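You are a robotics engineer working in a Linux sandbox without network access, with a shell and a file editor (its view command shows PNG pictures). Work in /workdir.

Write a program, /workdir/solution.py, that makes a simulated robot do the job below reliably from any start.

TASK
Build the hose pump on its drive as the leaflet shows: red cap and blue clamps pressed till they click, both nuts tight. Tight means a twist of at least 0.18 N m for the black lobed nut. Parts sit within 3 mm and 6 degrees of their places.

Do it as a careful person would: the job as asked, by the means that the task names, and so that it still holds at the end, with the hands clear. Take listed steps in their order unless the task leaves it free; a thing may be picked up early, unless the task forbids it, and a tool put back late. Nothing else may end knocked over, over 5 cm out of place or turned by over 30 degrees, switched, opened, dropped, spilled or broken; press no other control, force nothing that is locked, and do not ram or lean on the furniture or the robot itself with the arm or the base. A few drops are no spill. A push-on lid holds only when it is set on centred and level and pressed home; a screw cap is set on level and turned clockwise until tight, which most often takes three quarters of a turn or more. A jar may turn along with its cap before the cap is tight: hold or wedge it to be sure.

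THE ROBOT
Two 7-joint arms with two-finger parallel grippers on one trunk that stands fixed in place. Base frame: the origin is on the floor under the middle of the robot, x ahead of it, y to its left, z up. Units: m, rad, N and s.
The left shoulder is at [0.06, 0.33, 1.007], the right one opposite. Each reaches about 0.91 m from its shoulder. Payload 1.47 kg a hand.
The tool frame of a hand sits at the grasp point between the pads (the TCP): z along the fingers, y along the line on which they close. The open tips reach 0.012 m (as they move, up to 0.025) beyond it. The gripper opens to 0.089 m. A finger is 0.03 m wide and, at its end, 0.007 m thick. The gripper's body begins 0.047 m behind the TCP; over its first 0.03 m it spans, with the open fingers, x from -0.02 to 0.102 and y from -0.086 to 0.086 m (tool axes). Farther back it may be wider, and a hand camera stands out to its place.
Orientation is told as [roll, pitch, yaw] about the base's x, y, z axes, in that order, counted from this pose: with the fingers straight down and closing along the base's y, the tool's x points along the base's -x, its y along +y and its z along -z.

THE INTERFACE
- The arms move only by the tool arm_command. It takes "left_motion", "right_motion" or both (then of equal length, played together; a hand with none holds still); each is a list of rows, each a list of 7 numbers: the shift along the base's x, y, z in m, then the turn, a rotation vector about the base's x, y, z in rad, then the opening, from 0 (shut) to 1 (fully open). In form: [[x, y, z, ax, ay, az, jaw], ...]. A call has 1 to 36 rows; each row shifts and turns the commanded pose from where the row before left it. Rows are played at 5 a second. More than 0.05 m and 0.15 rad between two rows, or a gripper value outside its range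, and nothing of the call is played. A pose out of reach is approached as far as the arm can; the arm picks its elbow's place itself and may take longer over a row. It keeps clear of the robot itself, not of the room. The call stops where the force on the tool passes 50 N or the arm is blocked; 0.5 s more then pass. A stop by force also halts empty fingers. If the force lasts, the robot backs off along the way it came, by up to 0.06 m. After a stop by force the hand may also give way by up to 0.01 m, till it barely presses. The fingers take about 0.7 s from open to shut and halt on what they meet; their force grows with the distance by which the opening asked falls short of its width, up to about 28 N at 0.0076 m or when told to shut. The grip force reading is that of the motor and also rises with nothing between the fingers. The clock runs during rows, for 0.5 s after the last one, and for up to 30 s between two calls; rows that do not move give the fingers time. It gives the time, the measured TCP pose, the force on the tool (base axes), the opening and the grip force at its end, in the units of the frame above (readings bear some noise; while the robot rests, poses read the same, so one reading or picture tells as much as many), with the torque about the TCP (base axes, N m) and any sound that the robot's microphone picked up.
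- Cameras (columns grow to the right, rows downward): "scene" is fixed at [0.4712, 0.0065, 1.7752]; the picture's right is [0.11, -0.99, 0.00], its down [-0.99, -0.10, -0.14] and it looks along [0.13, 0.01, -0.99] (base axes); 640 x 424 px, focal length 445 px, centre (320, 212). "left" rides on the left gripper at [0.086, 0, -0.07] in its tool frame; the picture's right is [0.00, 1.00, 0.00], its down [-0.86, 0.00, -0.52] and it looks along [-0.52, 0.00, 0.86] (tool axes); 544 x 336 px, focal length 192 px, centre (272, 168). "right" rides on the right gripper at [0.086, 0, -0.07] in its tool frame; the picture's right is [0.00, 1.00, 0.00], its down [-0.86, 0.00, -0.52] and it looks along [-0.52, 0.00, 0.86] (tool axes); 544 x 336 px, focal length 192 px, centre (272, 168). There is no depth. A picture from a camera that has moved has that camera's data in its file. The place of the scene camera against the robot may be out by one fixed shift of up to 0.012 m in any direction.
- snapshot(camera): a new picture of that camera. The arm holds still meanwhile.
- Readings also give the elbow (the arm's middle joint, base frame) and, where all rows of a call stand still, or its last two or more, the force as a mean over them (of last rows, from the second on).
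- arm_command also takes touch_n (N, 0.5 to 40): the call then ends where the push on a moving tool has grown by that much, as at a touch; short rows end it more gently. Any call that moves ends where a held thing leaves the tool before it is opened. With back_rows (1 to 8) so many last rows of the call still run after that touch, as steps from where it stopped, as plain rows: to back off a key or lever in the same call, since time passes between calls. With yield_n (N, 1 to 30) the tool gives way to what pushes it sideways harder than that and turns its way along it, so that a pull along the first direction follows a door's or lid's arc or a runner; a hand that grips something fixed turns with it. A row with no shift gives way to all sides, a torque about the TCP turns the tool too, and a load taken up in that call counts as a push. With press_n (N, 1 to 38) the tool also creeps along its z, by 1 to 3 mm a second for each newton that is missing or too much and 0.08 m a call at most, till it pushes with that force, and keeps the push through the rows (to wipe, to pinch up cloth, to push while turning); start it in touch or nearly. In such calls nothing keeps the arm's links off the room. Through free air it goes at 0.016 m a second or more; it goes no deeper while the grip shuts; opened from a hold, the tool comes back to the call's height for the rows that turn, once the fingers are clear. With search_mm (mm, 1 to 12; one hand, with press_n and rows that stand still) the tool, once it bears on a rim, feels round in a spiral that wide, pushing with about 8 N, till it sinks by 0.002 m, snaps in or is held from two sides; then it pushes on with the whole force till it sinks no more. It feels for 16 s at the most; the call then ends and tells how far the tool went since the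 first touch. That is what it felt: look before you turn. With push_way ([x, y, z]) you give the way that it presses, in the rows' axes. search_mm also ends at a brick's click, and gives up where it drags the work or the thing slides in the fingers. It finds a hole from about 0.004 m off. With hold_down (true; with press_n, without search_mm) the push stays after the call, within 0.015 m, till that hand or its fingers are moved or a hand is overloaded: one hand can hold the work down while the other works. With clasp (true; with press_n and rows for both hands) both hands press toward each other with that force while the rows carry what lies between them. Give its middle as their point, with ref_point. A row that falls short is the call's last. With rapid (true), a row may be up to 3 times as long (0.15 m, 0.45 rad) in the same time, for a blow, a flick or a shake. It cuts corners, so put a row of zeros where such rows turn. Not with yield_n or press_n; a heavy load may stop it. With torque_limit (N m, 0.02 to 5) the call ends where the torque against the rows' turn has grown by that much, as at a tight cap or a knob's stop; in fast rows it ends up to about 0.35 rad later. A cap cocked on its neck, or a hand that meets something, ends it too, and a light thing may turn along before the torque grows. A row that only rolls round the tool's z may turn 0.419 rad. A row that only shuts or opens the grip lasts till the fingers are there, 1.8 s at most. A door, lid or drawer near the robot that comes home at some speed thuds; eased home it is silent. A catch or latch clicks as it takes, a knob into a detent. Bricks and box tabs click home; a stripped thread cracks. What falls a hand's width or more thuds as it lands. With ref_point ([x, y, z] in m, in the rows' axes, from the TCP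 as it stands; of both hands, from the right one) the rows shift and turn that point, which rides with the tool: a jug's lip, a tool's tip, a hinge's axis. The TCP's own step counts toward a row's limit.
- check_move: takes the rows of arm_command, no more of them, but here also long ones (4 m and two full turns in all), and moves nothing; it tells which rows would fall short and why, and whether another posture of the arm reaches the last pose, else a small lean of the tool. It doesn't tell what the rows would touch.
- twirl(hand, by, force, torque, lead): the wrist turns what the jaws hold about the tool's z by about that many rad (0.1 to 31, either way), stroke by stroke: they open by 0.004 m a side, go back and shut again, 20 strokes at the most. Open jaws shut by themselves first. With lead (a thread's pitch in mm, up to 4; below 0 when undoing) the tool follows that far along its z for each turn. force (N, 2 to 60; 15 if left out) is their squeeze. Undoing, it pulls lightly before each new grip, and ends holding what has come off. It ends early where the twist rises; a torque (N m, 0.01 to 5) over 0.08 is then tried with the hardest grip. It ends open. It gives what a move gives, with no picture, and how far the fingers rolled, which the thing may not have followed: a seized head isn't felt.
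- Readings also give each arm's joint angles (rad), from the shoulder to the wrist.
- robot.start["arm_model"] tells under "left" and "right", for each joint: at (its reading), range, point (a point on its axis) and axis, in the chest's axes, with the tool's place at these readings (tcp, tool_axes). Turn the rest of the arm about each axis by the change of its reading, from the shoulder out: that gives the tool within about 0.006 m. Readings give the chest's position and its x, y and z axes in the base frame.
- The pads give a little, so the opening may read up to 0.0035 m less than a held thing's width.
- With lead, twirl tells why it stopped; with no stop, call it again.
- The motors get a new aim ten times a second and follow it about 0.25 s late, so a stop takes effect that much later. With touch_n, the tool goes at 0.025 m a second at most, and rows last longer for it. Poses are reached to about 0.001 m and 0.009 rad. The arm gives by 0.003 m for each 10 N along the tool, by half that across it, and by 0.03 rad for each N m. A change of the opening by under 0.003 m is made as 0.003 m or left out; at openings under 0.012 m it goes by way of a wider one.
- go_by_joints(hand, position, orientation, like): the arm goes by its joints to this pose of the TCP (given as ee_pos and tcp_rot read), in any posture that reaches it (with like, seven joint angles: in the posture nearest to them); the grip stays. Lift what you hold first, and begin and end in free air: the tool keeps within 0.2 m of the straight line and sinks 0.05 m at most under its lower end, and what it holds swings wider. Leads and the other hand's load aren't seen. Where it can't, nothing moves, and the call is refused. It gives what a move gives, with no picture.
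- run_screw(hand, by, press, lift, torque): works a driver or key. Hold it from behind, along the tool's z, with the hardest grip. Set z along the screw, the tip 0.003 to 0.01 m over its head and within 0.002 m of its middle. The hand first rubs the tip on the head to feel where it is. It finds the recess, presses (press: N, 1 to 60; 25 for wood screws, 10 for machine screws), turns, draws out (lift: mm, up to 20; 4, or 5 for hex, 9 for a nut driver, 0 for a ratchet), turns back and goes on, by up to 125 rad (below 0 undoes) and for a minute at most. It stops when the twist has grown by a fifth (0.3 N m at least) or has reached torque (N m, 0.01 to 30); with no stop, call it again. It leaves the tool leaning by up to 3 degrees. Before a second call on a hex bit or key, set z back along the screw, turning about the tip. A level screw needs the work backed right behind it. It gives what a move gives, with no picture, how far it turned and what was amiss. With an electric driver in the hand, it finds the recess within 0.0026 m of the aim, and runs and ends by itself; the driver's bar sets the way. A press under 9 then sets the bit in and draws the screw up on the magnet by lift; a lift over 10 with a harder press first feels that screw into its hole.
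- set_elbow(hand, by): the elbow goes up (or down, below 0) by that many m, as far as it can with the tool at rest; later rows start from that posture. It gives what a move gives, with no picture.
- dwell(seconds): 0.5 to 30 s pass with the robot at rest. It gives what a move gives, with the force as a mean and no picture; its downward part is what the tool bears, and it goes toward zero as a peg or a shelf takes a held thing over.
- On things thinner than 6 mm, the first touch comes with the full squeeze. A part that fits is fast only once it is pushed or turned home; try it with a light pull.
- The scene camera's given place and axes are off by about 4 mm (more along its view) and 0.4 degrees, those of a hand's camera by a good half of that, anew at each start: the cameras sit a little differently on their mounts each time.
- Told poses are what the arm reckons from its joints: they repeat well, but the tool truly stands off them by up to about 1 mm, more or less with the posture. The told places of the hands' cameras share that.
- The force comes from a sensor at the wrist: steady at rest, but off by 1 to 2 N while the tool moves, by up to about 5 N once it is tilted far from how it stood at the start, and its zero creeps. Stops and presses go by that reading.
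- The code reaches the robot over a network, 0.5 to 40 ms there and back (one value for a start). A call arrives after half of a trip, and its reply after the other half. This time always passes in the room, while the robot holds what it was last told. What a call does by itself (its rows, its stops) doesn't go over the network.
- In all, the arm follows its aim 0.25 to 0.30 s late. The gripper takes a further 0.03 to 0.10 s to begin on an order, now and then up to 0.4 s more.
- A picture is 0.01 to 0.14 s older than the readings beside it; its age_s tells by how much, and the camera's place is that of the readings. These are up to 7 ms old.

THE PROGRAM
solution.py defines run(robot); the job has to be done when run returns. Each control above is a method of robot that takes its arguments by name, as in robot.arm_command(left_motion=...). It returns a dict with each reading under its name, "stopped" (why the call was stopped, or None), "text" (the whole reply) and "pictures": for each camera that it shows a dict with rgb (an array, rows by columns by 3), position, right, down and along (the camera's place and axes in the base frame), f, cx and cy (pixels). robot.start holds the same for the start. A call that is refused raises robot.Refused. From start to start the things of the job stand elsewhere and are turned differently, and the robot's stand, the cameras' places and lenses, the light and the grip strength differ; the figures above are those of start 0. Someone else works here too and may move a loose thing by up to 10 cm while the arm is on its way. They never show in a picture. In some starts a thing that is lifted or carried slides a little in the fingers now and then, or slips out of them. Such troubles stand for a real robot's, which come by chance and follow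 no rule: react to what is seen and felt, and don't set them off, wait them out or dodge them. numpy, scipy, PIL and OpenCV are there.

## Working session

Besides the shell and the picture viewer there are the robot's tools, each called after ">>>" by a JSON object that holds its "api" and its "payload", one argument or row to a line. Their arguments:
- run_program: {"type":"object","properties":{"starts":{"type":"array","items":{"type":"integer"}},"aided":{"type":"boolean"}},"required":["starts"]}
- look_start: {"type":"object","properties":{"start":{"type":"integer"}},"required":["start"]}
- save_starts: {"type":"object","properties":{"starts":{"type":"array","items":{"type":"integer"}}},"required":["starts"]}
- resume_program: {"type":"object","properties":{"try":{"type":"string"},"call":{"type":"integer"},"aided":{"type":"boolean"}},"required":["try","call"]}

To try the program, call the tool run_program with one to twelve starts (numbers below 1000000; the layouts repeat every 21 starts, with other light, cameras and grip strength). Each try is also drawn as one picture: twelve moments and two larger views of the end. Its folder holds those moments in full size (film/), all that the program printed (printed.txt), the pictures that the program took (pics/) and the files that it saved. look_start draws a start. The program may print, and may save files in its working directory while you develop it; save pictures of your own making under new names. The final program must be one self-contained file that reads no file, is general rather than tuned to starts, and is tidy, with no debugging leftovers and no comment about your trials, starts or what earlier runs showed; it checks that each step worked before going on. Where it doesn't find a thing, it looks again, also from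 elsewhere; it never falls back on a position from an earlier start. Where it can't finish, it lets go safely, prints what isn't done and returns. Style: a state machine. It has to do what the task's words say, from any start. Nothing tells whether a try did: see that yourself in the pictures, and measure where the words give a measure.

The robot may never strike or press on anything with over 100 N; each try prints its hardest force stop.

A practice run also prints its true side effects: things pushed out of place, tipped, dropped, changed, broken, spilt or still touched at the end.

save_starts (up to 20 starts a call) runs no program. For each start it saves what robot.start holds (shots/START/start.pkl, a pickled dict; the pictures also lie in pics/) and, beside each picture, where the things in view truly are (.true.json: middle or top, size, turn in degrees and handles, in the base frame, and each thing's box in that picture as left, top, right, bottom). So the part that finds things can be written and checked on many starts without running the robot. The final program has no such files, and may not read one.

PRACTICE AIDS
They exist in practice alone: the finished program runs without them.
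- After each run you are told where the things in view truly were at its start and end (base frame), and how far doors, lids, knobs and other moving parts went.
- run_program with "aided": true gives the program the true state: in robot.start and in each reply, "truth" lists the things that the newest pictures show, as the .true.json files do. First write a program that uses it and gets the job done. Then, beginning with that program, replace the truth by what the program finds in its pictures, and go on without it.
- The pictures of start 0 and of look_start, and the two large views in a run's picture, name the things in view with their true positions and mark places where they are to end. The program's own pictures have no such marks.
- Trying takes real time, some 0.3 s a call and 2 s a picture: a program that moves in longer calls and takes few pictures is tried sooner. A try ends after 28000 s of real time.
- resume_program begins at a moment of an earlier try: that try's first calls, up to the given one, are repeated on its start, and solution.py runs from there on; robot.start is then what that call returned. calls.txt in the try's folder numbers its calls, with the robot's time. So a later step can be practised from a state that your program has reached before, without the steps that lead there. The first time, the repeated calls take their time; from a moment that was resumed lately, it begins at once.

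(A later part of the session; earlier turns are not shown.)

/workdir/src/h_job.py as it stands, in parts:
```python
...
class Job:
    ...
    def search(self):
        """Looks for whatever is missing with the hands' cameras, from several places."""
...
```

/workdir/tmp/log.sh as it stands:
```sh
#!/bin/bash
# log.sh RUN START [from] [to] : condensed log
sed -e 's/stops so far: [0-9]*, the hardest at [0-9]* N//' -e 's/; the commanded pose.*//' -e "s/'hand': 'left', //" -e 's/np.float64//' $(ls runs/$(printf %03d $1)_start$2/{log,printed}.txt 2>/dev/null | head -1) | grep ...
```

```bash
cd /workdir; cat > tmp/t14.py <<'EOF'
import re,sys,glob,numpy as np,collections
np.set_printoptions(precision=1,suppress=True,linewidth=200)
num=lambda s:np.array([float(x) for x in re.findall(r'-?\d+\.?\d*',s)])
rows=collections.defaultdict(list)
for f in sorted(sum((glob.glob(f'/workdir/runs/{int(a):03d}_*/log.txt') for a in sys.argv[1:]),[])):
    kind=None; cur=None; s=f.split('start')[1].split('/')[0]
    for l in open(f):
        m=re.search(r'approach (\w+)',l)
        if m: kind=m[1]
        if l.startswith('#'):
            cur=None
            if ' insert' in l: cur=[s,l.split()[2]]; rows[kind].append(cur)
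        m=re.search(r'off seat \[(\[.*?\])',l)
        if m and cur is not None: cur.append(num(m[1]))
for k,r in rows.items():
    lim=9.5 if k=='nut' else 2.5
    miss=[x for x in r if x[2][2]>lim]; ok=np.array([x[2] for x in r if x[2][2]<=lim])
    print(k,len(r),'miss',len(miss),'ok off',ok.mean(0),ok.std(0))
    for x in miss[:14]: print('    ',*x)
EOF
python tmp/t14.py 21
```

```text
rotor 12 miss 0 ok off [ 0.4 -0.1 -0. ] [0.3 0.2 0.9]
roller 48 miss 15 ok off [ 0.3 -0.2  0.6] [0.4 0.3 0.9]
     101 99 [-0.2  0.1 25.3] [-1.5  0.  -0.8]
     101 120 [ 0.4  0.1 23.5] [-0.1  5.2 -4. ]
     102 131 [ 0.1 -0.  25.2] [-1.4 -0.1 -0.9]
     103 73 [-0.8  0.3 25.1] [-2.7  0.3 -1.2]
     104 93 [ 0.2 -0.3 25.6] [-0.7 -1.1 -0.6]
     105 118 [-0.5 -0.1 25.8] [-3.1 -1.2 -0.5]
     105 156 [ 0.7 -0.2 25.8] [-3.5  2.5 -0.3]
     107 93 [-0.1  0.2 26.6] [-2.6 -0.9  0.2]
     108 152 [1.  0.5 3.5] [-0.1 -0.6  2.7] [ 0.5 -0.2  2.7]
     109 79 [-0.  -0.2 24.6] [-1.4  1.  -2.6]
     109 114 [ 0.8 -0.5 24.7] [-1.6 -2.2 -3. ]
     109 154 [ 0.3 -0.9  5.1] [-1.2 -3.7 -0.7]
     110 78 [-0.6 -0.3 26.6] [-1.7  0.3 -0.5]
     110 99 [-0.1 -0.7 25.8] [ 0.1 -1.8  0.3]
plate 26 miss 17 ok off [ 0.2 -0.2  1.3] [0.2 0.2 0.7]
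     101 141 [ 0.4 -0.9  8.9] [ 1.7 -1.   8.2] [ 1.7 -1.   8.2]
     101 174 [ 0.4 -0.3  8.5] [-0.4 -0.7  8.3] [-0.1 -0.9  8.3]
     101 208 [ 0.6 -0.2  8.7] [ 1.3 -0.5  8.3] [ 1.3 -0.7  8.3]
     101 242 [ 0.5 -0.3  8.5] [ 0.9 -0.3  8.1] [ 0.9 -0.4  8.1]
     101 276 [ 0.7 -0.2  8.8] [ 1.6 -0.7  8.7] [ 1.6 -0.7  8.7]
     104 154 [-0.1  0.5 25.4] [-1.8  1.1  0.3]
     105 177 [ 0.2  0.4 25.4] [-0.4  0.8  7. ] [-0.4  0.8  7. ]
     105 211 [-0.2 -0.4  8.1] [-1.6  0.6  7.7] [-1.5  0.5  7.6]
     105 245 [0.  0.5 7.9] [-1.3  0.6  7.6] [-1.1  0.3  7.6]
     105 279 [ 0.1 -0.   8.2] [-1.8  0.9  7.8] [-1.3  0.7  7.7]
     105 313 [ 0.1 -0.4 25.5] [-2.1  1.   7.9] [-1.6  0.8  7.9]
     105 347 [-0. -0.  8.] [-1.6  1.2  7.7] [-1.2  0.9  7.7]
     105 381 [0.  0.5 8. ] [-1.8  1.1  7.2] [-1.5  0.9  7.2]
     105 415 [-0.1  0.5 25.3] [-0.9  0.1  7.5] [-0.9  0.1  7.5]
cap 11 miss 7 ok off [ 0.1 -0.3  1.3] [0.1 0.1 0.1]
     102 222 [-0.3  0.2  7.5] [-0.9 -0.2  1.6]
     103 210 [0.3 0.3 5.3] [-1.3  0.2 -1.3]
     104 193 [0.4 0.1 8.2] [-0.3  0.2  1.7]
     107 174 [-0.3  0.2  3. ] [-1.7  0.8  0.6]
     108 211 [-0.2 -0.1  8.9] [-1.6  0.   2.7] [-1.6 -0.1  2.7]
     110 232 [ 0.1 -0.3  7.3] [-1.3  0.6  1. ]
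     111 202 [0.  0.  7.1] [-0.7  0.1  0. ]
clamp 21 miss 12 ok off [ 0.2 -0.1  1.2] [0.3 0.3 0.3]
     101 383 [0.2 0.3 6.5] [-1.   0.2  1.2]
     102 282 [ 0.4 -0.1  7.7] [-0.2 -0.   2.5]
     103 324 [ 0.  -0.3  4.6] [-1.5  0.1 -0.7]
     104 236 [ 0.3 -1.   7. ] [-0.4 -0.3  1.1]
     106 297 [-0.5 -0.7  7.1] [-0.3  0.1  1.2]
     107 253 [-0.1  0.2  3.2] [-0.9  0.2  1.7]
     108 258 [-0.3  0.7  8.2] [-0.5  1.1  1.2]
     108 295 [0.2 0.6 2.7] [-0.9  1.8  2.9] [-0.9  1.6  3. ]
     109 253 [ 0.2 -0.1  5.8] [-1.   0.  -0.2]
     110 276 [-0.3  0.8  3.4] [-1.5  0.8  1.9]
     110 322 [-0.1  0.7  6.8] [0.1 1.1 1.2]
     111 414 [-0.1  0.8  7.2] [-2.1 -0.2  2.3]
track 10 miss 1 ok off [0.3 0.1 0. ] [0.3 0.4 0.9]
     108 322 [-0.3 -0.4 39.2] [-2.4 -0.8  1.6]
cover 10 miss 1 ok off [ 0.2 -0.2  0.8] [0.2 0.3 0.8]
     108 359 [ 0.4 -0.5  2.9] [-0.5 -0.1  2.1]
nut 29 miss 11 ok off [-0.1  0.1  7.4] [0.3 0.3 1.1]
     103 725 [-0.4  0.2 13.9]
     108 380 [-0.   0.3 11.1]
     108 411 [-0.9  0.6 10.5]
     108 443 [-0.3 -0.3 11.6]
     108 475 [ 0.1  0.6 11.5]
     108 507 [ 0.4 -0.2 11.8]
     108 539 [-0.4  1.  10.3]
     108 571 [-0.7  0.4 10.8]
     108 603 [ 0.2  0.6 11.3]
     108 635 [-0.5  0.3 10.9]
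     108 667 [-0.2  0.5 11.2]
```

```bash
cd /workdir; for s in 111 101 104; do echo == $s; tmp/log.sh 21 $s | grep -B5 'met something' | grep -v 'grasp\|^--\|Setback\|search\|take_stock' | cut -c1-165 | head -16; done; tmp/log.sh 21 111 | grep 'approach clamp' | cut -c1-140; tmp/log.sh 21 104 | grep -B6 'something lies' | cut -c1-165;  tmp/log.sh 21 108 | grep -B5 -A12 'missed the plate' | grep -v '^#.*\(search\|take_stock\|survey\|recover\)'| cut -c1-165
```

```text
== 111
#64 call 205 t=376 leave 
#66 call 206 t=378 approach clamp (574.4 259.3 740.0 y-0.9) left tilt 60 twist -85 -> (584.8 397.0 756.3 y120.0)
      refine (574.3 259.8 740.0 y-0.0) 0.61 TRUE[-0.3 -0.8  0. ] tilt 90
   [213] 392s l 11 {'touch_n': 6} p=[574.1 278.7 779.7] F=[-0.9  1.2  0.5] Tz=0.10 w=39.6 TOUCH 10
#74 call 220 t=413 approach clamp (573.4 258.3 740.0 y-0.1) left tilt 60 twist -84 -> (584.8 397.0 756.3 y120.0)
      refine (574.4 259.9 740.0 y0.3) 0.60 TRUE[-0.4 -0.9  0. ] tilt 90
   [227] 431s l 10 {'touch_n': 6} p=[575.  278.2 780.1] F=[-1.6  0.6  1.1] Tz=0.09 w=39.9 TOUCH 9
#82 call 235 t=455 approach clamp (573.6 257.9 740.0 y-0.1) left tilt 60 twist -84 -> (584.8 397.0 756.3 y120.0)
      refine (573.9 259.3 740.0 y0.4) 0.60 TRUE[ 0.1 -0.3  0. ] tilt 90
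   [242] 473s l 10 {'touch_n': 6} p=[573.3 277.3 779.6] F=[-1.1  0.9  0.7] Tz=0.08 w=40.5 TOUCH 9
#90 call 250 t=496 approach clamp (573.3 258.3 740.0 y-0.1) left tilt 60 twist -84 -> (584.8 397.0 756.3 y120.0)
      refine (574.3 259.8 740.0 y-0.5) 0.60 TRUE[-0.3 -0.8  0. ] tilt 90
   [257] 514s l 10 {'touch_n': 6} p=[575.  278.1 780.8] F=[-1.5  1.1  1.4] Tz=0.16 w=40.5 TOUCH 9
#98 call 265 t=538 approach clamp (573.4 258.2 740.0 y-0.1) left tilt 60 twist -84 -> (584.8 397.0 756.3 y120.0)
      refine (574.5 259.9 740.0 y-0.1) 0.61 TRUE[-0.5 -0.9  0. ] tilt 90
   [272] 555s l 11 {'touch_n': 6} p=[574.6 277.9 779.9] F=[-0.5  0.5  0.3] Tz=0.05 w=39.9 TOUCH 10
== 101
   [408] 796s r 15 {'touch_n': 3} p=[610.3 -70.  766.6] F=[-0.3  0.2  1.3] Tz=0.00 w=24.0 TOUCH 14
#137 call 410 t=799 approach clamp (610.2 -70.0 739.8 y-30.0) left tilt 60 twist -85 -> (607.0 -75.2 756.3 y150.0)
      refine (611.0 -70.0 739.8 y-29.4) 0.69 TRUE[ 0.8 -0.1  0.2] tilt 90
   [420] 824s l 10 {'touch_n': 6} p=[618.7 -54.  790.6] F=[-0.1  0.1  0. ] Tz=0.01 w=40.1 the left forearm leant on something, up to 13 N | stops so far: 1 | stopped
   [439] 870s l 16 {'touch_n': 3} p=[609.2 -69.7 767.2] F=[ 0.3 -0.1  1.1] Tz=-0.01 w=32.9 stops so far: 1 | TOUCH 15
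#149 call 441 t=873 approach clamp (609.8 -70.1 739.8 y-30.0) left tilt 60 twist -85 -> (607.0 -75.2 756.3 y150.0)
      refine (609.9 -69.4 739.8 y-30.1) 0.71 TRUE[-1.1 -0.7  0.2] tilt 90
   [448] 887s l 11 {'touch_n': 6} p=[624.1 -55.6 808.3] F=[-0.1 -0.3  0. ] Tz=-0.02 w=40.1 the left forearm leant on something, up to 55 N | hardest press of base, t
   [468] 937s l 15 {'touch_n': 3} p=[610.8 -70.9 766.5] F=[0.3 0.1 0.6] Tz=-0.01 w=32.9 hardest press of base, trunk or arm so far: 54 N | stops so far: 2 | TOUCH 14
#161 call 470 t=940 approach clamp (610.6 -70.7 739.8 y-30.0) left tilt 60 twist -85 -> (607.0 -75.2 756.3 y150.0)
      refine (610.1 -70.7 739.8 y-30.0) 0.70 TRUE[-0.3 -0.4  0.2] tilt 90
   [477] 956s l 10 {'touch_n': 6} p=[624.4 -62.8 813.8] F=[ 0.   0.1 -0.3] Tz=-0.01 w=40.1 the left forearm leant on something, up to 58 N | hardest press of base, t
   [497] 1005s l 16 {'touch_n': 3} p=[610.5 -69.5 765.8] F=[0.1 0.1 0.5] Tz=-0.02 w=32.9 hardest press of base, trunk or arm so far: 58 N | stops so far: 3 | TOUCH 1
#173 call 499 t=1008 approach clamp (610.8 -69.5 739.8 y-30.0) left tilt 60 twist -86 -> (607.0 -75.2 756.3 y150.0)
      refine (610.2 -69.8 739.8 y-29.5) 0.68 TRUE[-0.4 -0.3  0.2] tilt 90
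   [506] 1022s l 10 {'touch_n': 6} p=[625.8 -56.  803.7] F=[0.  0.2 0. ] Tz=-0.01 w=40.1 the left forearm leant on something, up to 53 N | hardest press of base, tru
== 104
   [258] 513s r 15 {'touch_n': 3} p=[ 490.7 -149.7  766.5] F=[ 0.5 -0.5  0.2] Tz=0.00 w=24.0 TOUCH 14
#77 call 260 t=516 approach clamp (490.5 -150.0 739.8 y-30.0) left tilt 60 twist -73 -> (484.8 -153.0 756.3 y120.0)
      refine (490.7 -150.2 739.8 y-30.1) 0.76 TRUE[-1.  -1.   0.2] tilt 90
   [269] 539s l 10 {'touch_n': 6} p=[ 502.2 -139.9  792.1] F=[ 0.5 -0.1 -0.7] Tz=-0.07 w=40.0 the left forearm leant on something, up to 53 N | hardest press of base
#66 call 206 t=378 approach clamp (574.4 259.3 740.0 y-0.9) left tilt 60 twist -85 -> (584.8 397.0 756.3 y120.0)
#74 call 220 t=413 approach clamp (573.4 258.3 740.0 y-0.1) left tilt 60 twist -84 -> (584.8 397.0 756.3 y120.0)
#82 call 235 t=455 approach clamp (573.6 257.9 740.0 y-0.1) left tilt 60 twist -84 -> (584.8 397.0 756.3 y120.0)
#90 call 250 t=496 approach clamp (573.3 258.3 740.0 y-0.1) left tilt 60 twist -84 -> (584.8 397.0 756.3 y120.0)
#98 call 265 t=538 approach clamp (573.4 258.2 740.0 y-0.1) left tilt 60 twist -84 -> (584.8 397.0 756.3 y120.0)
#106 call 280 t=579 approach clamp (573.5 258.3 740.0 y-0.2) left tilt 60 twist -84 -> (584.8 397.0 756.3 y120.0)
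#114 call 295 t=620 approach clamp (573.6 258.4 740.0 y-0.2) left tilt 60 twist -84 -> (584.8 397.0 756.3 y120.0)
#122 call 310 t=662 approach clamp (573.2 258.2 740.0 y-0.2) left tilt 60 twist -84 -> (584.8 397.0 756.3 y120.0)
#130 call 325 t=703 approach clamp (573.5 258.2 740.0 y-0.3) left tilt 60 twist -84 -> (584.8 397.0 756.3 y120.0)
#134 call 339 t=738 approach clamp (584.6 397.2 756.3 y120.0) left tilt 0 twist 22 -> seat
#141 call 364 t=783 approach clamp (784.1 3.7 740.0 y-77.7) right tilt 30 twist -12 -> (600.0 50.0 739.8 y30.0)
#145 call 381 t=820 approach clamp (600.0 49.8 739.8 y30.0) left tilt 60 twist -34 -> (600.0 56.0 756.3 y-0.0)
#149 call 398 t=862 approach clamp (599.8 56.4 756.3 y-0.0) left tilt 0 twist 27 -> seat
      refine (473.8 -288.7 740.0 y2.0) 0.74 TRUE[-0.4 -0.1 -0.1] tilt 0
#120 call 405 t=969 grasp 
   [407] 973s r 11 {'touch_n': 6} p=[ 473.6 -288.9  769.4] F=[0.2 0.  0.7] Tz=-0.01 w=42.0 hardest press of base, trunk or arm so far: 51 N | stops so far: 1
#121 call 408 t=974 set_down 
      hold SLID [ 6.79  0.04 -6.47] [ -0.08 -18.81   0.5 ] TRUE[-1.5 -0.  -0.9] tilt 1
   [412] 981s r 15 {'touch_n': 3} p=[ 481.  -195.3  769.9] F=[-0.2 -0.6  0.7] Tz=0.02 w=26.0 hardest press of base, trunk or arm so far: 51 N | stops so far: 1 | TOU
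Setback: something lies where the nut was to go.
#45 call 157 t=312 leave 
#47 call 158 t=315 approach plate (546.4 480.7 740.0 y47.5) left tilt 0 twist -15 -> seat
      refine (546.8 478.7 740.0 y47.4) 0.87 TRUE[-0.7 -0.7  1. ] tilt 0
#48 call 162 t=323 grasp 
   [164] 326s l 10 {'touch_n': 6} p=[546.  478.3 771.6] F=[0.8 0.7 0.4] Tz=0.00 w=37.5 
Setback: the fingers missed the plate.
#51 call 170 t=337 measure_drive 
      observe lost plate(546.8 478.7 740.0 y47.4) new plate(628.8 501.6 740.0 y46.3)0.79 missing []
#55 call 174 t=347 approach plate (628.8 501.6 740.0 y46.3) left tilt 0 twist -15 -> seat
      refine (628.4 498.8 740.0 y46.3) 0.88 TRUE[-0.5 -0.9  1. ] tilt 0
#56 call 178 t=359 grasp 
   [180] 363s l 11 {'touch_n': 6} p=[627.6 499.2 770.8] F=[0.9 0.2 0.3] Tz=0.00 w=37.5 
#57 call 181 t=364 align 
      hold SLID [-0.02  0.09 -3.05] [0.01 0.17 0.04] TRUE[-0.2  1.4 -0.9] tilt 0
```

```bash
cd /workdir; tmp/log.sh 21 103 | sed -n '/approach nut/,$p' | grep -v '^#.*\(search\|take_stock\|survey\|grasp\)' | uniq | cut -c1-185 | head -90; grep -h search_mm runs/021_*/log.txt | sed -e 's/.*first touch: [^|]*|//' | cut -c1-260 | sed -e 's/[0-9.]\+/N/g' | sort | uniq -c
```

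```text
#112 call 391 t=760 approach nut (656.1 66.4 740.0 y46.2) left tilt 0 twist -35 -> seat
      refine (655.8 67.8 740.0 y45.9) 0.63 TRUE[ 1.2  1.2 -0.1] tilt 0
   [397] 769s l 10 {'touch_n': 6} p=[656.   68.4 768.4] F=[0.  0.2 0.2] Tz=0.01 w=42.5 
#114 call 398 t=770 align 
      hold SLID [-1.82  0.19  3.15] [ 0.01  0.65 -0.22] TRUE[-0.1 -0.9 -0.7] tilt 0
      hold  [0. 0. 0.] [-0. -0. -0.] TRUE[ 1.3 -0.9 -3.8] tilt 1
      hold  [ 0. -0.  0.] [-0. -0. -0.] TRUE[ 1.2 -0.4 -3.7] tilt 1
#115 call 407 t=780 insert 
   [408] 783s l 16 {'touch_n': 5} p=[720.3 209.  877.1] F=[-0.4  0.4  0. ] Tz=0.01 w=25.3 TOUCH 11
      off seat [[0.11 0.63 6.57] [-0.05  0.08  0.1 ]]
#116 call 408 t=783 tighten 
   [409] 802s l twirl {'by': 31.0, 'force': 15, 'torque': 0.26, 'lead': 1.0} p=[720.  209.  873.5] F=[ 0.   0.2 -0.2] Tz=0.00 w=0.0 heard: thud | fingers rolled: 1.571 | strokes: 2 | st
#117 call 409 t=802 unscrew 
   [410] 804s l twirl {'by': -31.0, 'force': 15, 'torque': 0.4, 'lead': -1.0} p=[720.  209.  873.5] F=[0.1 0.1 0.1] Tz=0.00 w=0.0 fingers rolled: 0.0 | strokes: 0 | stopped: the jaws ar
Setback: the part slipped out of the fingers.
#118 call 411 t=805 recover 
#120 call 415 t=814 measure_drive 
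      observe new nut(860.6 332.3 740.0 y11.2)0.53 missing []
#124 call 419 t=824 approach nut (583.3 -194.5 740.0 y36.0) right tilt 0 twist 6 -> (540.3 -149.7 740.0 y45.0)
      refine (583.9 -191.1 740.0 y36.9) 0.68 TRUE[ 0.3 -1.2 -0.2] tilt 0
   [427] 847s r 10 {'touch_n': 6} p=[ 583.8 -191.2  768.5] F=[ 0.8 -1.   0. ] Tz=0.01 w=42.0 
#126 call 428 t=848 set_down 
      hold SLID [0.01 0.3  1.43] [0.73 2.55 0.89] TRUE[0.6 0.6 2.5] tilt 1
   [432] 855s r 15 {'touch_n': 3} p=[ 541.2 -148.5  771.5] F=[ 0.6 -1.1  0.2] Tz=-0.01 w=25.3 TOUCH 13
#128 call 434 t=858 approach nut (540.6 -149.4 740.0 y45.0) left tilt 0 twist -0 -> seat
      refine (539.6 -150.0 740.0 y45.2) 0.66 TRUE[ 1.3 -0.  -0.1] tilt 0
   [442] 879s l 10 {'touch_n': 6} p=[ 539.3 -149.9  769.5] F=[0.1 0.4 0.1] Tz=0.00 w=41.5 
#130 call 443 t=880 align 
      drive (656.9 199.2 740.0 y9.5) 0.61 moved [[-1.31 -0.12  0.  ] [ 0.    0.   -0.17]] TRUE[ 0.8  0.5 -0.2] tilt 0
      hold SLID [-1.2   0.27  2.56] [0.29 0.38 0.18] TRUE[ 0.1 -0.9 -1.3] tilt 0
      hold  [-0.  0.  0.] [0. 0. 0.] TRUE[ 1.2 -0.6 -2.8] tilt 1
      hold  [-0.  0.  0.] [0. 0. 0.] TRUE[ 0.8 -0.5 -3.1] tilt 1
#131 call 452 t=892 insert 
   [453] 895s l 16 {'touch_n': 5} p=[720.  209.2 878.2] F=[-0.3  0.5 -0.3] Tz=0.00 w=26.0 TOUCH 11
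      off seat [[-0.11  0.29  7.05] [-0.21  0.09  0.16]]
#132 call 453 t=895 tighten 
   [454] 956s l twirl {'by': 31.0, 'force': 15, 'torque': 0.26, 'lead': 1.0} p=[719.4 211.  877.1] F=[ 0.   0.5 -0.2] Tz=0.00 w=38.7 fingers rolled: 17.279 | strokes: 7
   [455] 1015s l twirl {'by': 26.721, 'force': 15, 'torque': 0.26, 'lead': 1.0} p=[719.8 209.7 875.2] F=[0.1 0.  0. ] Tz=-0.01 w=38.7 fingers rolled: 15.533 | strokes: 6
   [456] 1060s l twirl {'by': 11.188000000000002, 'force': 15, 'torque': 0.26, 'lead': 1.0} p=[720.2 210.4 876.3] F=[-0.1  0.  -0.1] Tz=0.00 w=38.5 fingers rolled: 6.754 | strokes: 5 | 
#133 call 456 t=1060 leave 
#135 call 457 t=1062 approach nut (860.6 332.3 740.0 y11.2) left tilt 30 twist -4 -> (730.3 360.3 740.0 y45.0)
      refine (861.6 332.5 740.0 y17.8) 0.26 TRUE[-4.6  0.4  4.8] tilt 90
#138 call 465 t=1079 measure_drive 
      observe missing ['nut']
#142 call 481 t=1112 approach nut (861.3 331.6 740.0 y64.1) left tilt 30 twist -11 -> (729.9 360.4 740.0 y105.0)
      refine (861.1 331.8 740.0 y56.9) 0.26 TRUE[-4.4  1.4  4.8] tilt 90
#145 call 489 t=1130 measure_drive 
      observe missing ['nut']
#149 call 505 t=1162 approach nut (861.5 331.9 740.0 y67.9) left tilt 30 twist -7 -> (729.9 360.4 740.0 y105.0)
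      refine (861.2 331.4 740.0 y66.2) 0.27 TRUE[-4.4  1.5  4.8] tilt 90
#152 call 513 t=1181 measure_drive 
      observe missing ['nut']
#156 call 529 t=1212 approach nut (861.0 332.2 740.0 y74.0) left tilt 30 twist -1 -> (729.9 360.4 740.0 y105.0)
      refine (861.0 331.1 740.0 y71.7) 0.25 TRUE[-4.1  1.9  4.8] tilt 90
#159 call 537 t=1229 measure_drive 
      observe missing ['nut']
#163 call 553 t=1261 approach nut (861.3 331.4 740.0 y67.1) left tilt 30 twist -8 -> (729.9 360.4 740.0 y105.0)
      refine (861.1 331.5 740.0 y62.0) 0.27 TRUE[-4.4  1.3  4.8] tilt 90
#166 call 561 t=1278 measure_drive 
      observe missing ['nut']
#170 call 577 t=1309 approach nut (861.8 332.5 740.0 y58.0) left tilt 30 twist -2 -> (730.0 360.4 740.0 y90.0)
      refine (861.1 331.8 740.0 y54.5) 0.26 TRUE[-4.3  1.4  4.8] tilt 90
#173 call 585 t=1328 measure_drive 
      observe missing ['nut']
#177 call 601 t=1360 approach nut (861.5 332.5 740.0 y73.3) left tilt 30 twist -2 -> (729.9 360.4 740.0 y105.0)
      refine (862.2 332.4 740.0 y79.3) 0.25 TRUE[-5.2  0.7  4.8] tilt 90
#180 call 609 t=1376 measure_drive 
      observe missing ['nut']
#184 call 625 t=1408 approach nut (861.3 332.7 740.0 y63.6) left tilt 30 twist -12 -> (729.9 360.4 740.0 y105.0)
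      refine (860.8 331.7 740.0 y58.0) 0.24 TRUE[-4.2  1.5  4.8] tilt 90
#187 call 633 t=1427 measure_drive 
      drive (658.1 199.3 740.0 y9.8) 0.59 moved [[0.24 0.01 0.  ] [-0.    0.    0.02]] TRUE[-0.4  0.3 -0.2] tilt 0
      observe missing ['nut']
Setback: no way is found to fetch the nut.
#191 call 663 t=1486 recover 
#193 call 667 t=1495 measure_drive 
      drive (657.8 199.0 740.0 y9.8) 0.59 moved [[-0.26 -0.28  0.  ] [-0.    0.    0.06]] TRUE[-0.2  0.6 -0.2] tilt 0
#197 call 671 t=1506 approach nut (861.0 332.9 740.0 y63.8) left tilt 30 twist -11 -> (729.9 360.4 740.0 y105.0)
      refine (861.0 331.6 740.0 y59.6) 0.26 TRUE[-4.4  1.4  4.8] tilt 90
#200 call 679 t=1526 measure_drive 
      observe missing ['nut']
#204 call 695 t=1558 approach nut (861.7 331.7 740.0 y60.7) left tilt 30 twist 1 -> (730.0 360.4 740.0 y90.0)
      refine (860.6 331.8 740.0 y55.2) 0.32 TRUE[-3.9  1.3  4.8] tilt 90
   [702] 1570s l 10 {'touch_n': 6} p=[856.  332.7 772.6] F=[ 0.3  0.1 -0.6] Tz=0.01 w=42.5 
#206 call 703 t=1572 set_down 
      hold  [-0.  0. -0.] [0. 0. 0.] TRUE[ 0.2  0.2 -5.3] tilt 90
   [707] 1580s l 16 {'touch_n': 3} p=[725.7 358.4 772.4] F=[ 0.2  0.1 -0.1] Tz=0.01 w=26.7 TOUCH 16
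#208 call 709 t=1583 approach nut (729.7 360.8 740.0 y90.0) left tilt 0 twist -3 -> seat
      refine (728.8 360.1 740.0 y101.8) 0.38 TRUE[-1.8 -1.   4.9] tilt 90
   [715] 1596s l 10 {'touch_n': 6} p=[729.5 359.7 768.5] F=[ 0.4 -0.1 -0.4] Tz=0.00 w=42.5 
      1    [N] Ns l N {'press_n': N, 'search_mm': N} p=[N  N N ] F=[ N -N  N] Tz=N w=N the left tool went since the first touch: [-N, -N, -N]
      1    [N] Ns l N {'press_n': N, 'search_mm': N} p=[N N  N] F=[ N -N  N] Tz=N w=N the left tool went since the first touch: [-N, N, -N]
      1    [N] Ns l N {'press_n': N, 'search_mm': N} p=[N N N ] F=[N N  N] Tz=-N w=N the left tool went since the first touch: [-N, -N, N]
      1    [N] Ns l N {'press_n': N, 'search_mm': N} p=[N N N] F=[N N N] Tz=N w=N the left tool went since the first touch: [-N, -N, -N]
      5  heard: snap | stopped in row N (left hand): it sank and bears again, or is held from two sides; the commanded pose is now the measured one
     45  stopped in row N (left hand): it sank and bears again, or is held from two sides; the commanded pose is now the measured one
```

```bash
cd /workdir; ls; wc -l src/*; cat src/a_head.py src/b_shapes.py
```

```text
old
pics
runs
shots
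solution.py
src
start0
tmp
   87 src/a_head.py
  105 src/b_shapes.py
  121 src/c_models.py
  160 src/d_fit.py
  125 src/e_find.py
  261 src/f_arm.py
  307 src/g_plan.py
  398 src/h_job.py
 1564 total
import math
from collections import Counter
from contextlib import suppress
from functools import cached_property, lru_cache
from itertools import chain, islice, product

import cv2
import numpy as np
from scipy.spatial import cKDTree
from scipy.spatial.transform import Rotation

MM = 1e-3
DEG = math.pi / 180
QUARTER, HALF, FULL = math.pi / 2, math.pi, 2 * math.pi
BENCH_Z = 0.74
X, Y, UP = np.eye(3)


# ---------------------------------------------------------------- poses

def wrap(angle, period=FULL):
    return (angle + period / 2) % period - period / 2


def turn(vector):
    return Rotation.from_rotvec(vector).as_matrix()


def length(vector):
    return np.linalg.norm(vector, axis=-1)


def unit(vector):
    return vector / (length(vector)[..., None] + 1e-12)


def bearing(vector):
    return math.atan2(vector[1], vector[0])


def heading(angle):
    return np.array([math.cos(angle), math.sin(angle), 0.0])


def at_height(xy, z):
    return np.concatenate([xy, np.broadcast_to(z, np.shape(xy)[:-1])[..., None]], -1)


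class Pose:
    """A rigid frame: rotation R and origin t."""

    def __init__(self, R=np.eye(3), t=(0, 0, 0)):
        self.R = np.array(R, float)
        self.t = np.array(t, float)

    @staticmethod
    def level(x, y, z, yaw=0.0):
        return Pose(turn(UP * yaw), (x, y, z))

    def __matmul__(self, other):
        return Pose(self.R @ other.R, self.R @ other.t + self.t)

    def __call__(self, points):
        return np.asarray(points) @ self.R.T + self.t

    def inverse(self):
        return Pose(self.R.T, -self.R.T @ self.t)

    def shifted(self, shift):
        return Pose(self.R, self.t + shift)

    def turned(self, vector, about=None):
        rotation, about = turn(vector), self.t if about is None else about
        return Pose(rotation @ self.R, about + rotation @ (self.t - about))

    def turn_to(self, other):
        return Rotation.from_matrix(other.R @ self.R.T).as_rotvec()

    @property
    def yaw(self):
        return bearing(self.R[:, 0])

    @property
    def lean(self):
        return math.acos(np.clip(self.R[2, 2], -1, 1))


# ---------------------------------------------------------------- shapes (outlines in mm)

def arc(x, y, radius, first, last, count):
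    angles = np.radians(np.linspace(first, last, count))
    return np.stack([x + radius * np.cos(angles), y + radius * np.sin(angles)], 1)


def circle(radius, x=0.0, y=0.0):
    return arc(x, y, radius, 0, 360, 49)[:-1]


def box(width, depth, x=0.0, y=0.0):
    return np.array([[-1, -1], [1, -1], [1, 1], [-1, 1]]) * [width / 2, depth / 2] + [x, y]


def mirrored(half):
    return np.vstack([half, np.array(half)[::-1] * [-1, 1]])


def along_outline(loop, spacing):
    """Evenly spaced points on a closed outline, and its direction at each."""
    sides = np.roll(loop, -1, 0) - loop
    lengths = length(sides)
    ends = np.cumsum(lengths)
    count = max(12, round(ends[-1] / spacing))
    at = (np.arange(count) + 0.5) * ends[-1] / count
    side = np.searchsorted(ends, at)
    ways = sides[side] / lengths[side, None]
    return loop[side] + ways * (at - ends[side] + lengths[side])[:, None], ways


def outward(ways):
    return ways[..., ::-1] * [1, -1]


class Prism:
    """An anticlockwise outline, with holes, drawn out from z0 to z1."""
    CELL = 0.25 * MM
    SKIN = 0.4 * MM

    def __init__(self, outline, z0, z1, holes=(), foot=True):
        self.loops = [np.array(outline, float) * MM] + [np.array(hole, float)[::-1] * MM for hole in holes]
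        self.z0, self.z1, self.foot = z0 * MM, z1 * MM, foot
        self.low = np.append(self.loops[0].min(0), self.z0)
        self.high = np.append(self.loops[0].max(0), self.z1)

    @cached_property
    def core(self):
        """Raster of the section, less a skin so that grazing rays pass."""
        width, height = np.ceil((self.high - self.low)[:2] / self.CELL).astype(int) + 1
        raster = np.zeros((height, width), np.uint8)
        cv2.fillPoly(raster, [np.round((loop - self.low[:2]) / self.CELL).astype(np.int32) for loop in self.loops], 1)
        return cv2.erode(raster, np.ones((5, 5), np.uint8), borderValue=0) > 0

    @cached_property
    def marrow(self):
        """Some hundred points within the prism, close under its top."""
        step = max(1, round(math.sqrt(self.core.sum() / 150)))
        cells = np.argwhere(self.core[step // 2::step, step // 2::step])[:, ::-1] * step + step // 2
        return at_height(self.low[:2] + cells * self.CELL, self.z1 - self.SKIN)

    @cached_property
    def hull(self):
        """Points spread over the prism's walls and top."""
        spacing = max(5 * MM, (self.high - self.low).max() / 20)
        xy = along_outline(self.loops[0], spacing)[0]
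        heights = np.linspace(self.z0, self.z1, 2 + int((self.z1 - self.z0) / (1.5 * spacing)))
        return np.vstack([at_height(xy, z) for z in heights] + [self.marrow[::4]])

    def blocks(self, points, eye):
        """Which of the lines from the points to the eye pass through the prism."""
        way = eye - points
        way = np.where(np.abs(way) < 1e-9, 1e-9, way)
        a, b = (self.low + self.SKIN - points) / way, (self.high - self.SKIN - points) / way
        enter = np.maximum(np.minimum(a, b).max(1), 0)
        leave = np.minimum(np.maximum(a, b).min(1), 1)
        hit = enter < leave
        if hit.any():
            steps = enter[hit, None] + (leave - enter)[hit, None] * np.linspace(0, 1, 20)
            xy = points[hit, None, :2] + steps[..., None] * way[hit, None, :2]
            cell = np.round((xy - self.low[:2]) / self.CELL).astype(int)
            hit[hit] = self.core[cell[..., 1], cell[..., 0]].any(1)
        return hit

    def edges(self, eye, pixel):
        """Points, directions and weights of the edges that face the eye, a few pixels apart."""
        near, far = (self.z1, self.z0) if 2 * eye[2] > self.z0 + self.z1 else (self.z0, self.z1)
        height, spacing = self.z1 - self.z0, 2.5 * pixel
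        for loop in self.loops:
            xy, ways = along_outline(loop, spacing)
            wall = (unit(eye - at_height(xy, near))[:, :2] * outward(ways)).sum(1) * height / pixel
            thin = (wall > 0) & (wall < 3)
            yield (at_height(xy, np.where(thin, (near + far) / 2, near)), at_height(ways, 0.0),
                   np.where(thin & (wall > 1), 0.25, 1.0))
            if self.foot:
                yield at_height(xy[wall >= 3], far), at_height(ways[wall >= 3], 0.0), np.full((wall >= 3).sum(), 0.4)
            sides = unit(np.roll(loop, -1, 0) - loop)
            seen = ((eye[:2] - loop) * outward(sides)).sum(1) > 0
            sharp = (sides * np.roll(sides, 1, 0)).sum(1) < 0.7
            for corner in loop[(seen != np.roll(seen, 1)) | (sharp & seen)]:
                count = int(height * length(unit(eye - at_height(corner, near))[:2]) / spacing)
                z = self.z0 + (np.arange(count) + 0.5) / max(count, 1) * height
                yield at_height(np.tile(corner, (count, 1)), z), np.tile(UP, (count, 1)), np.full(count, 0.7)
```

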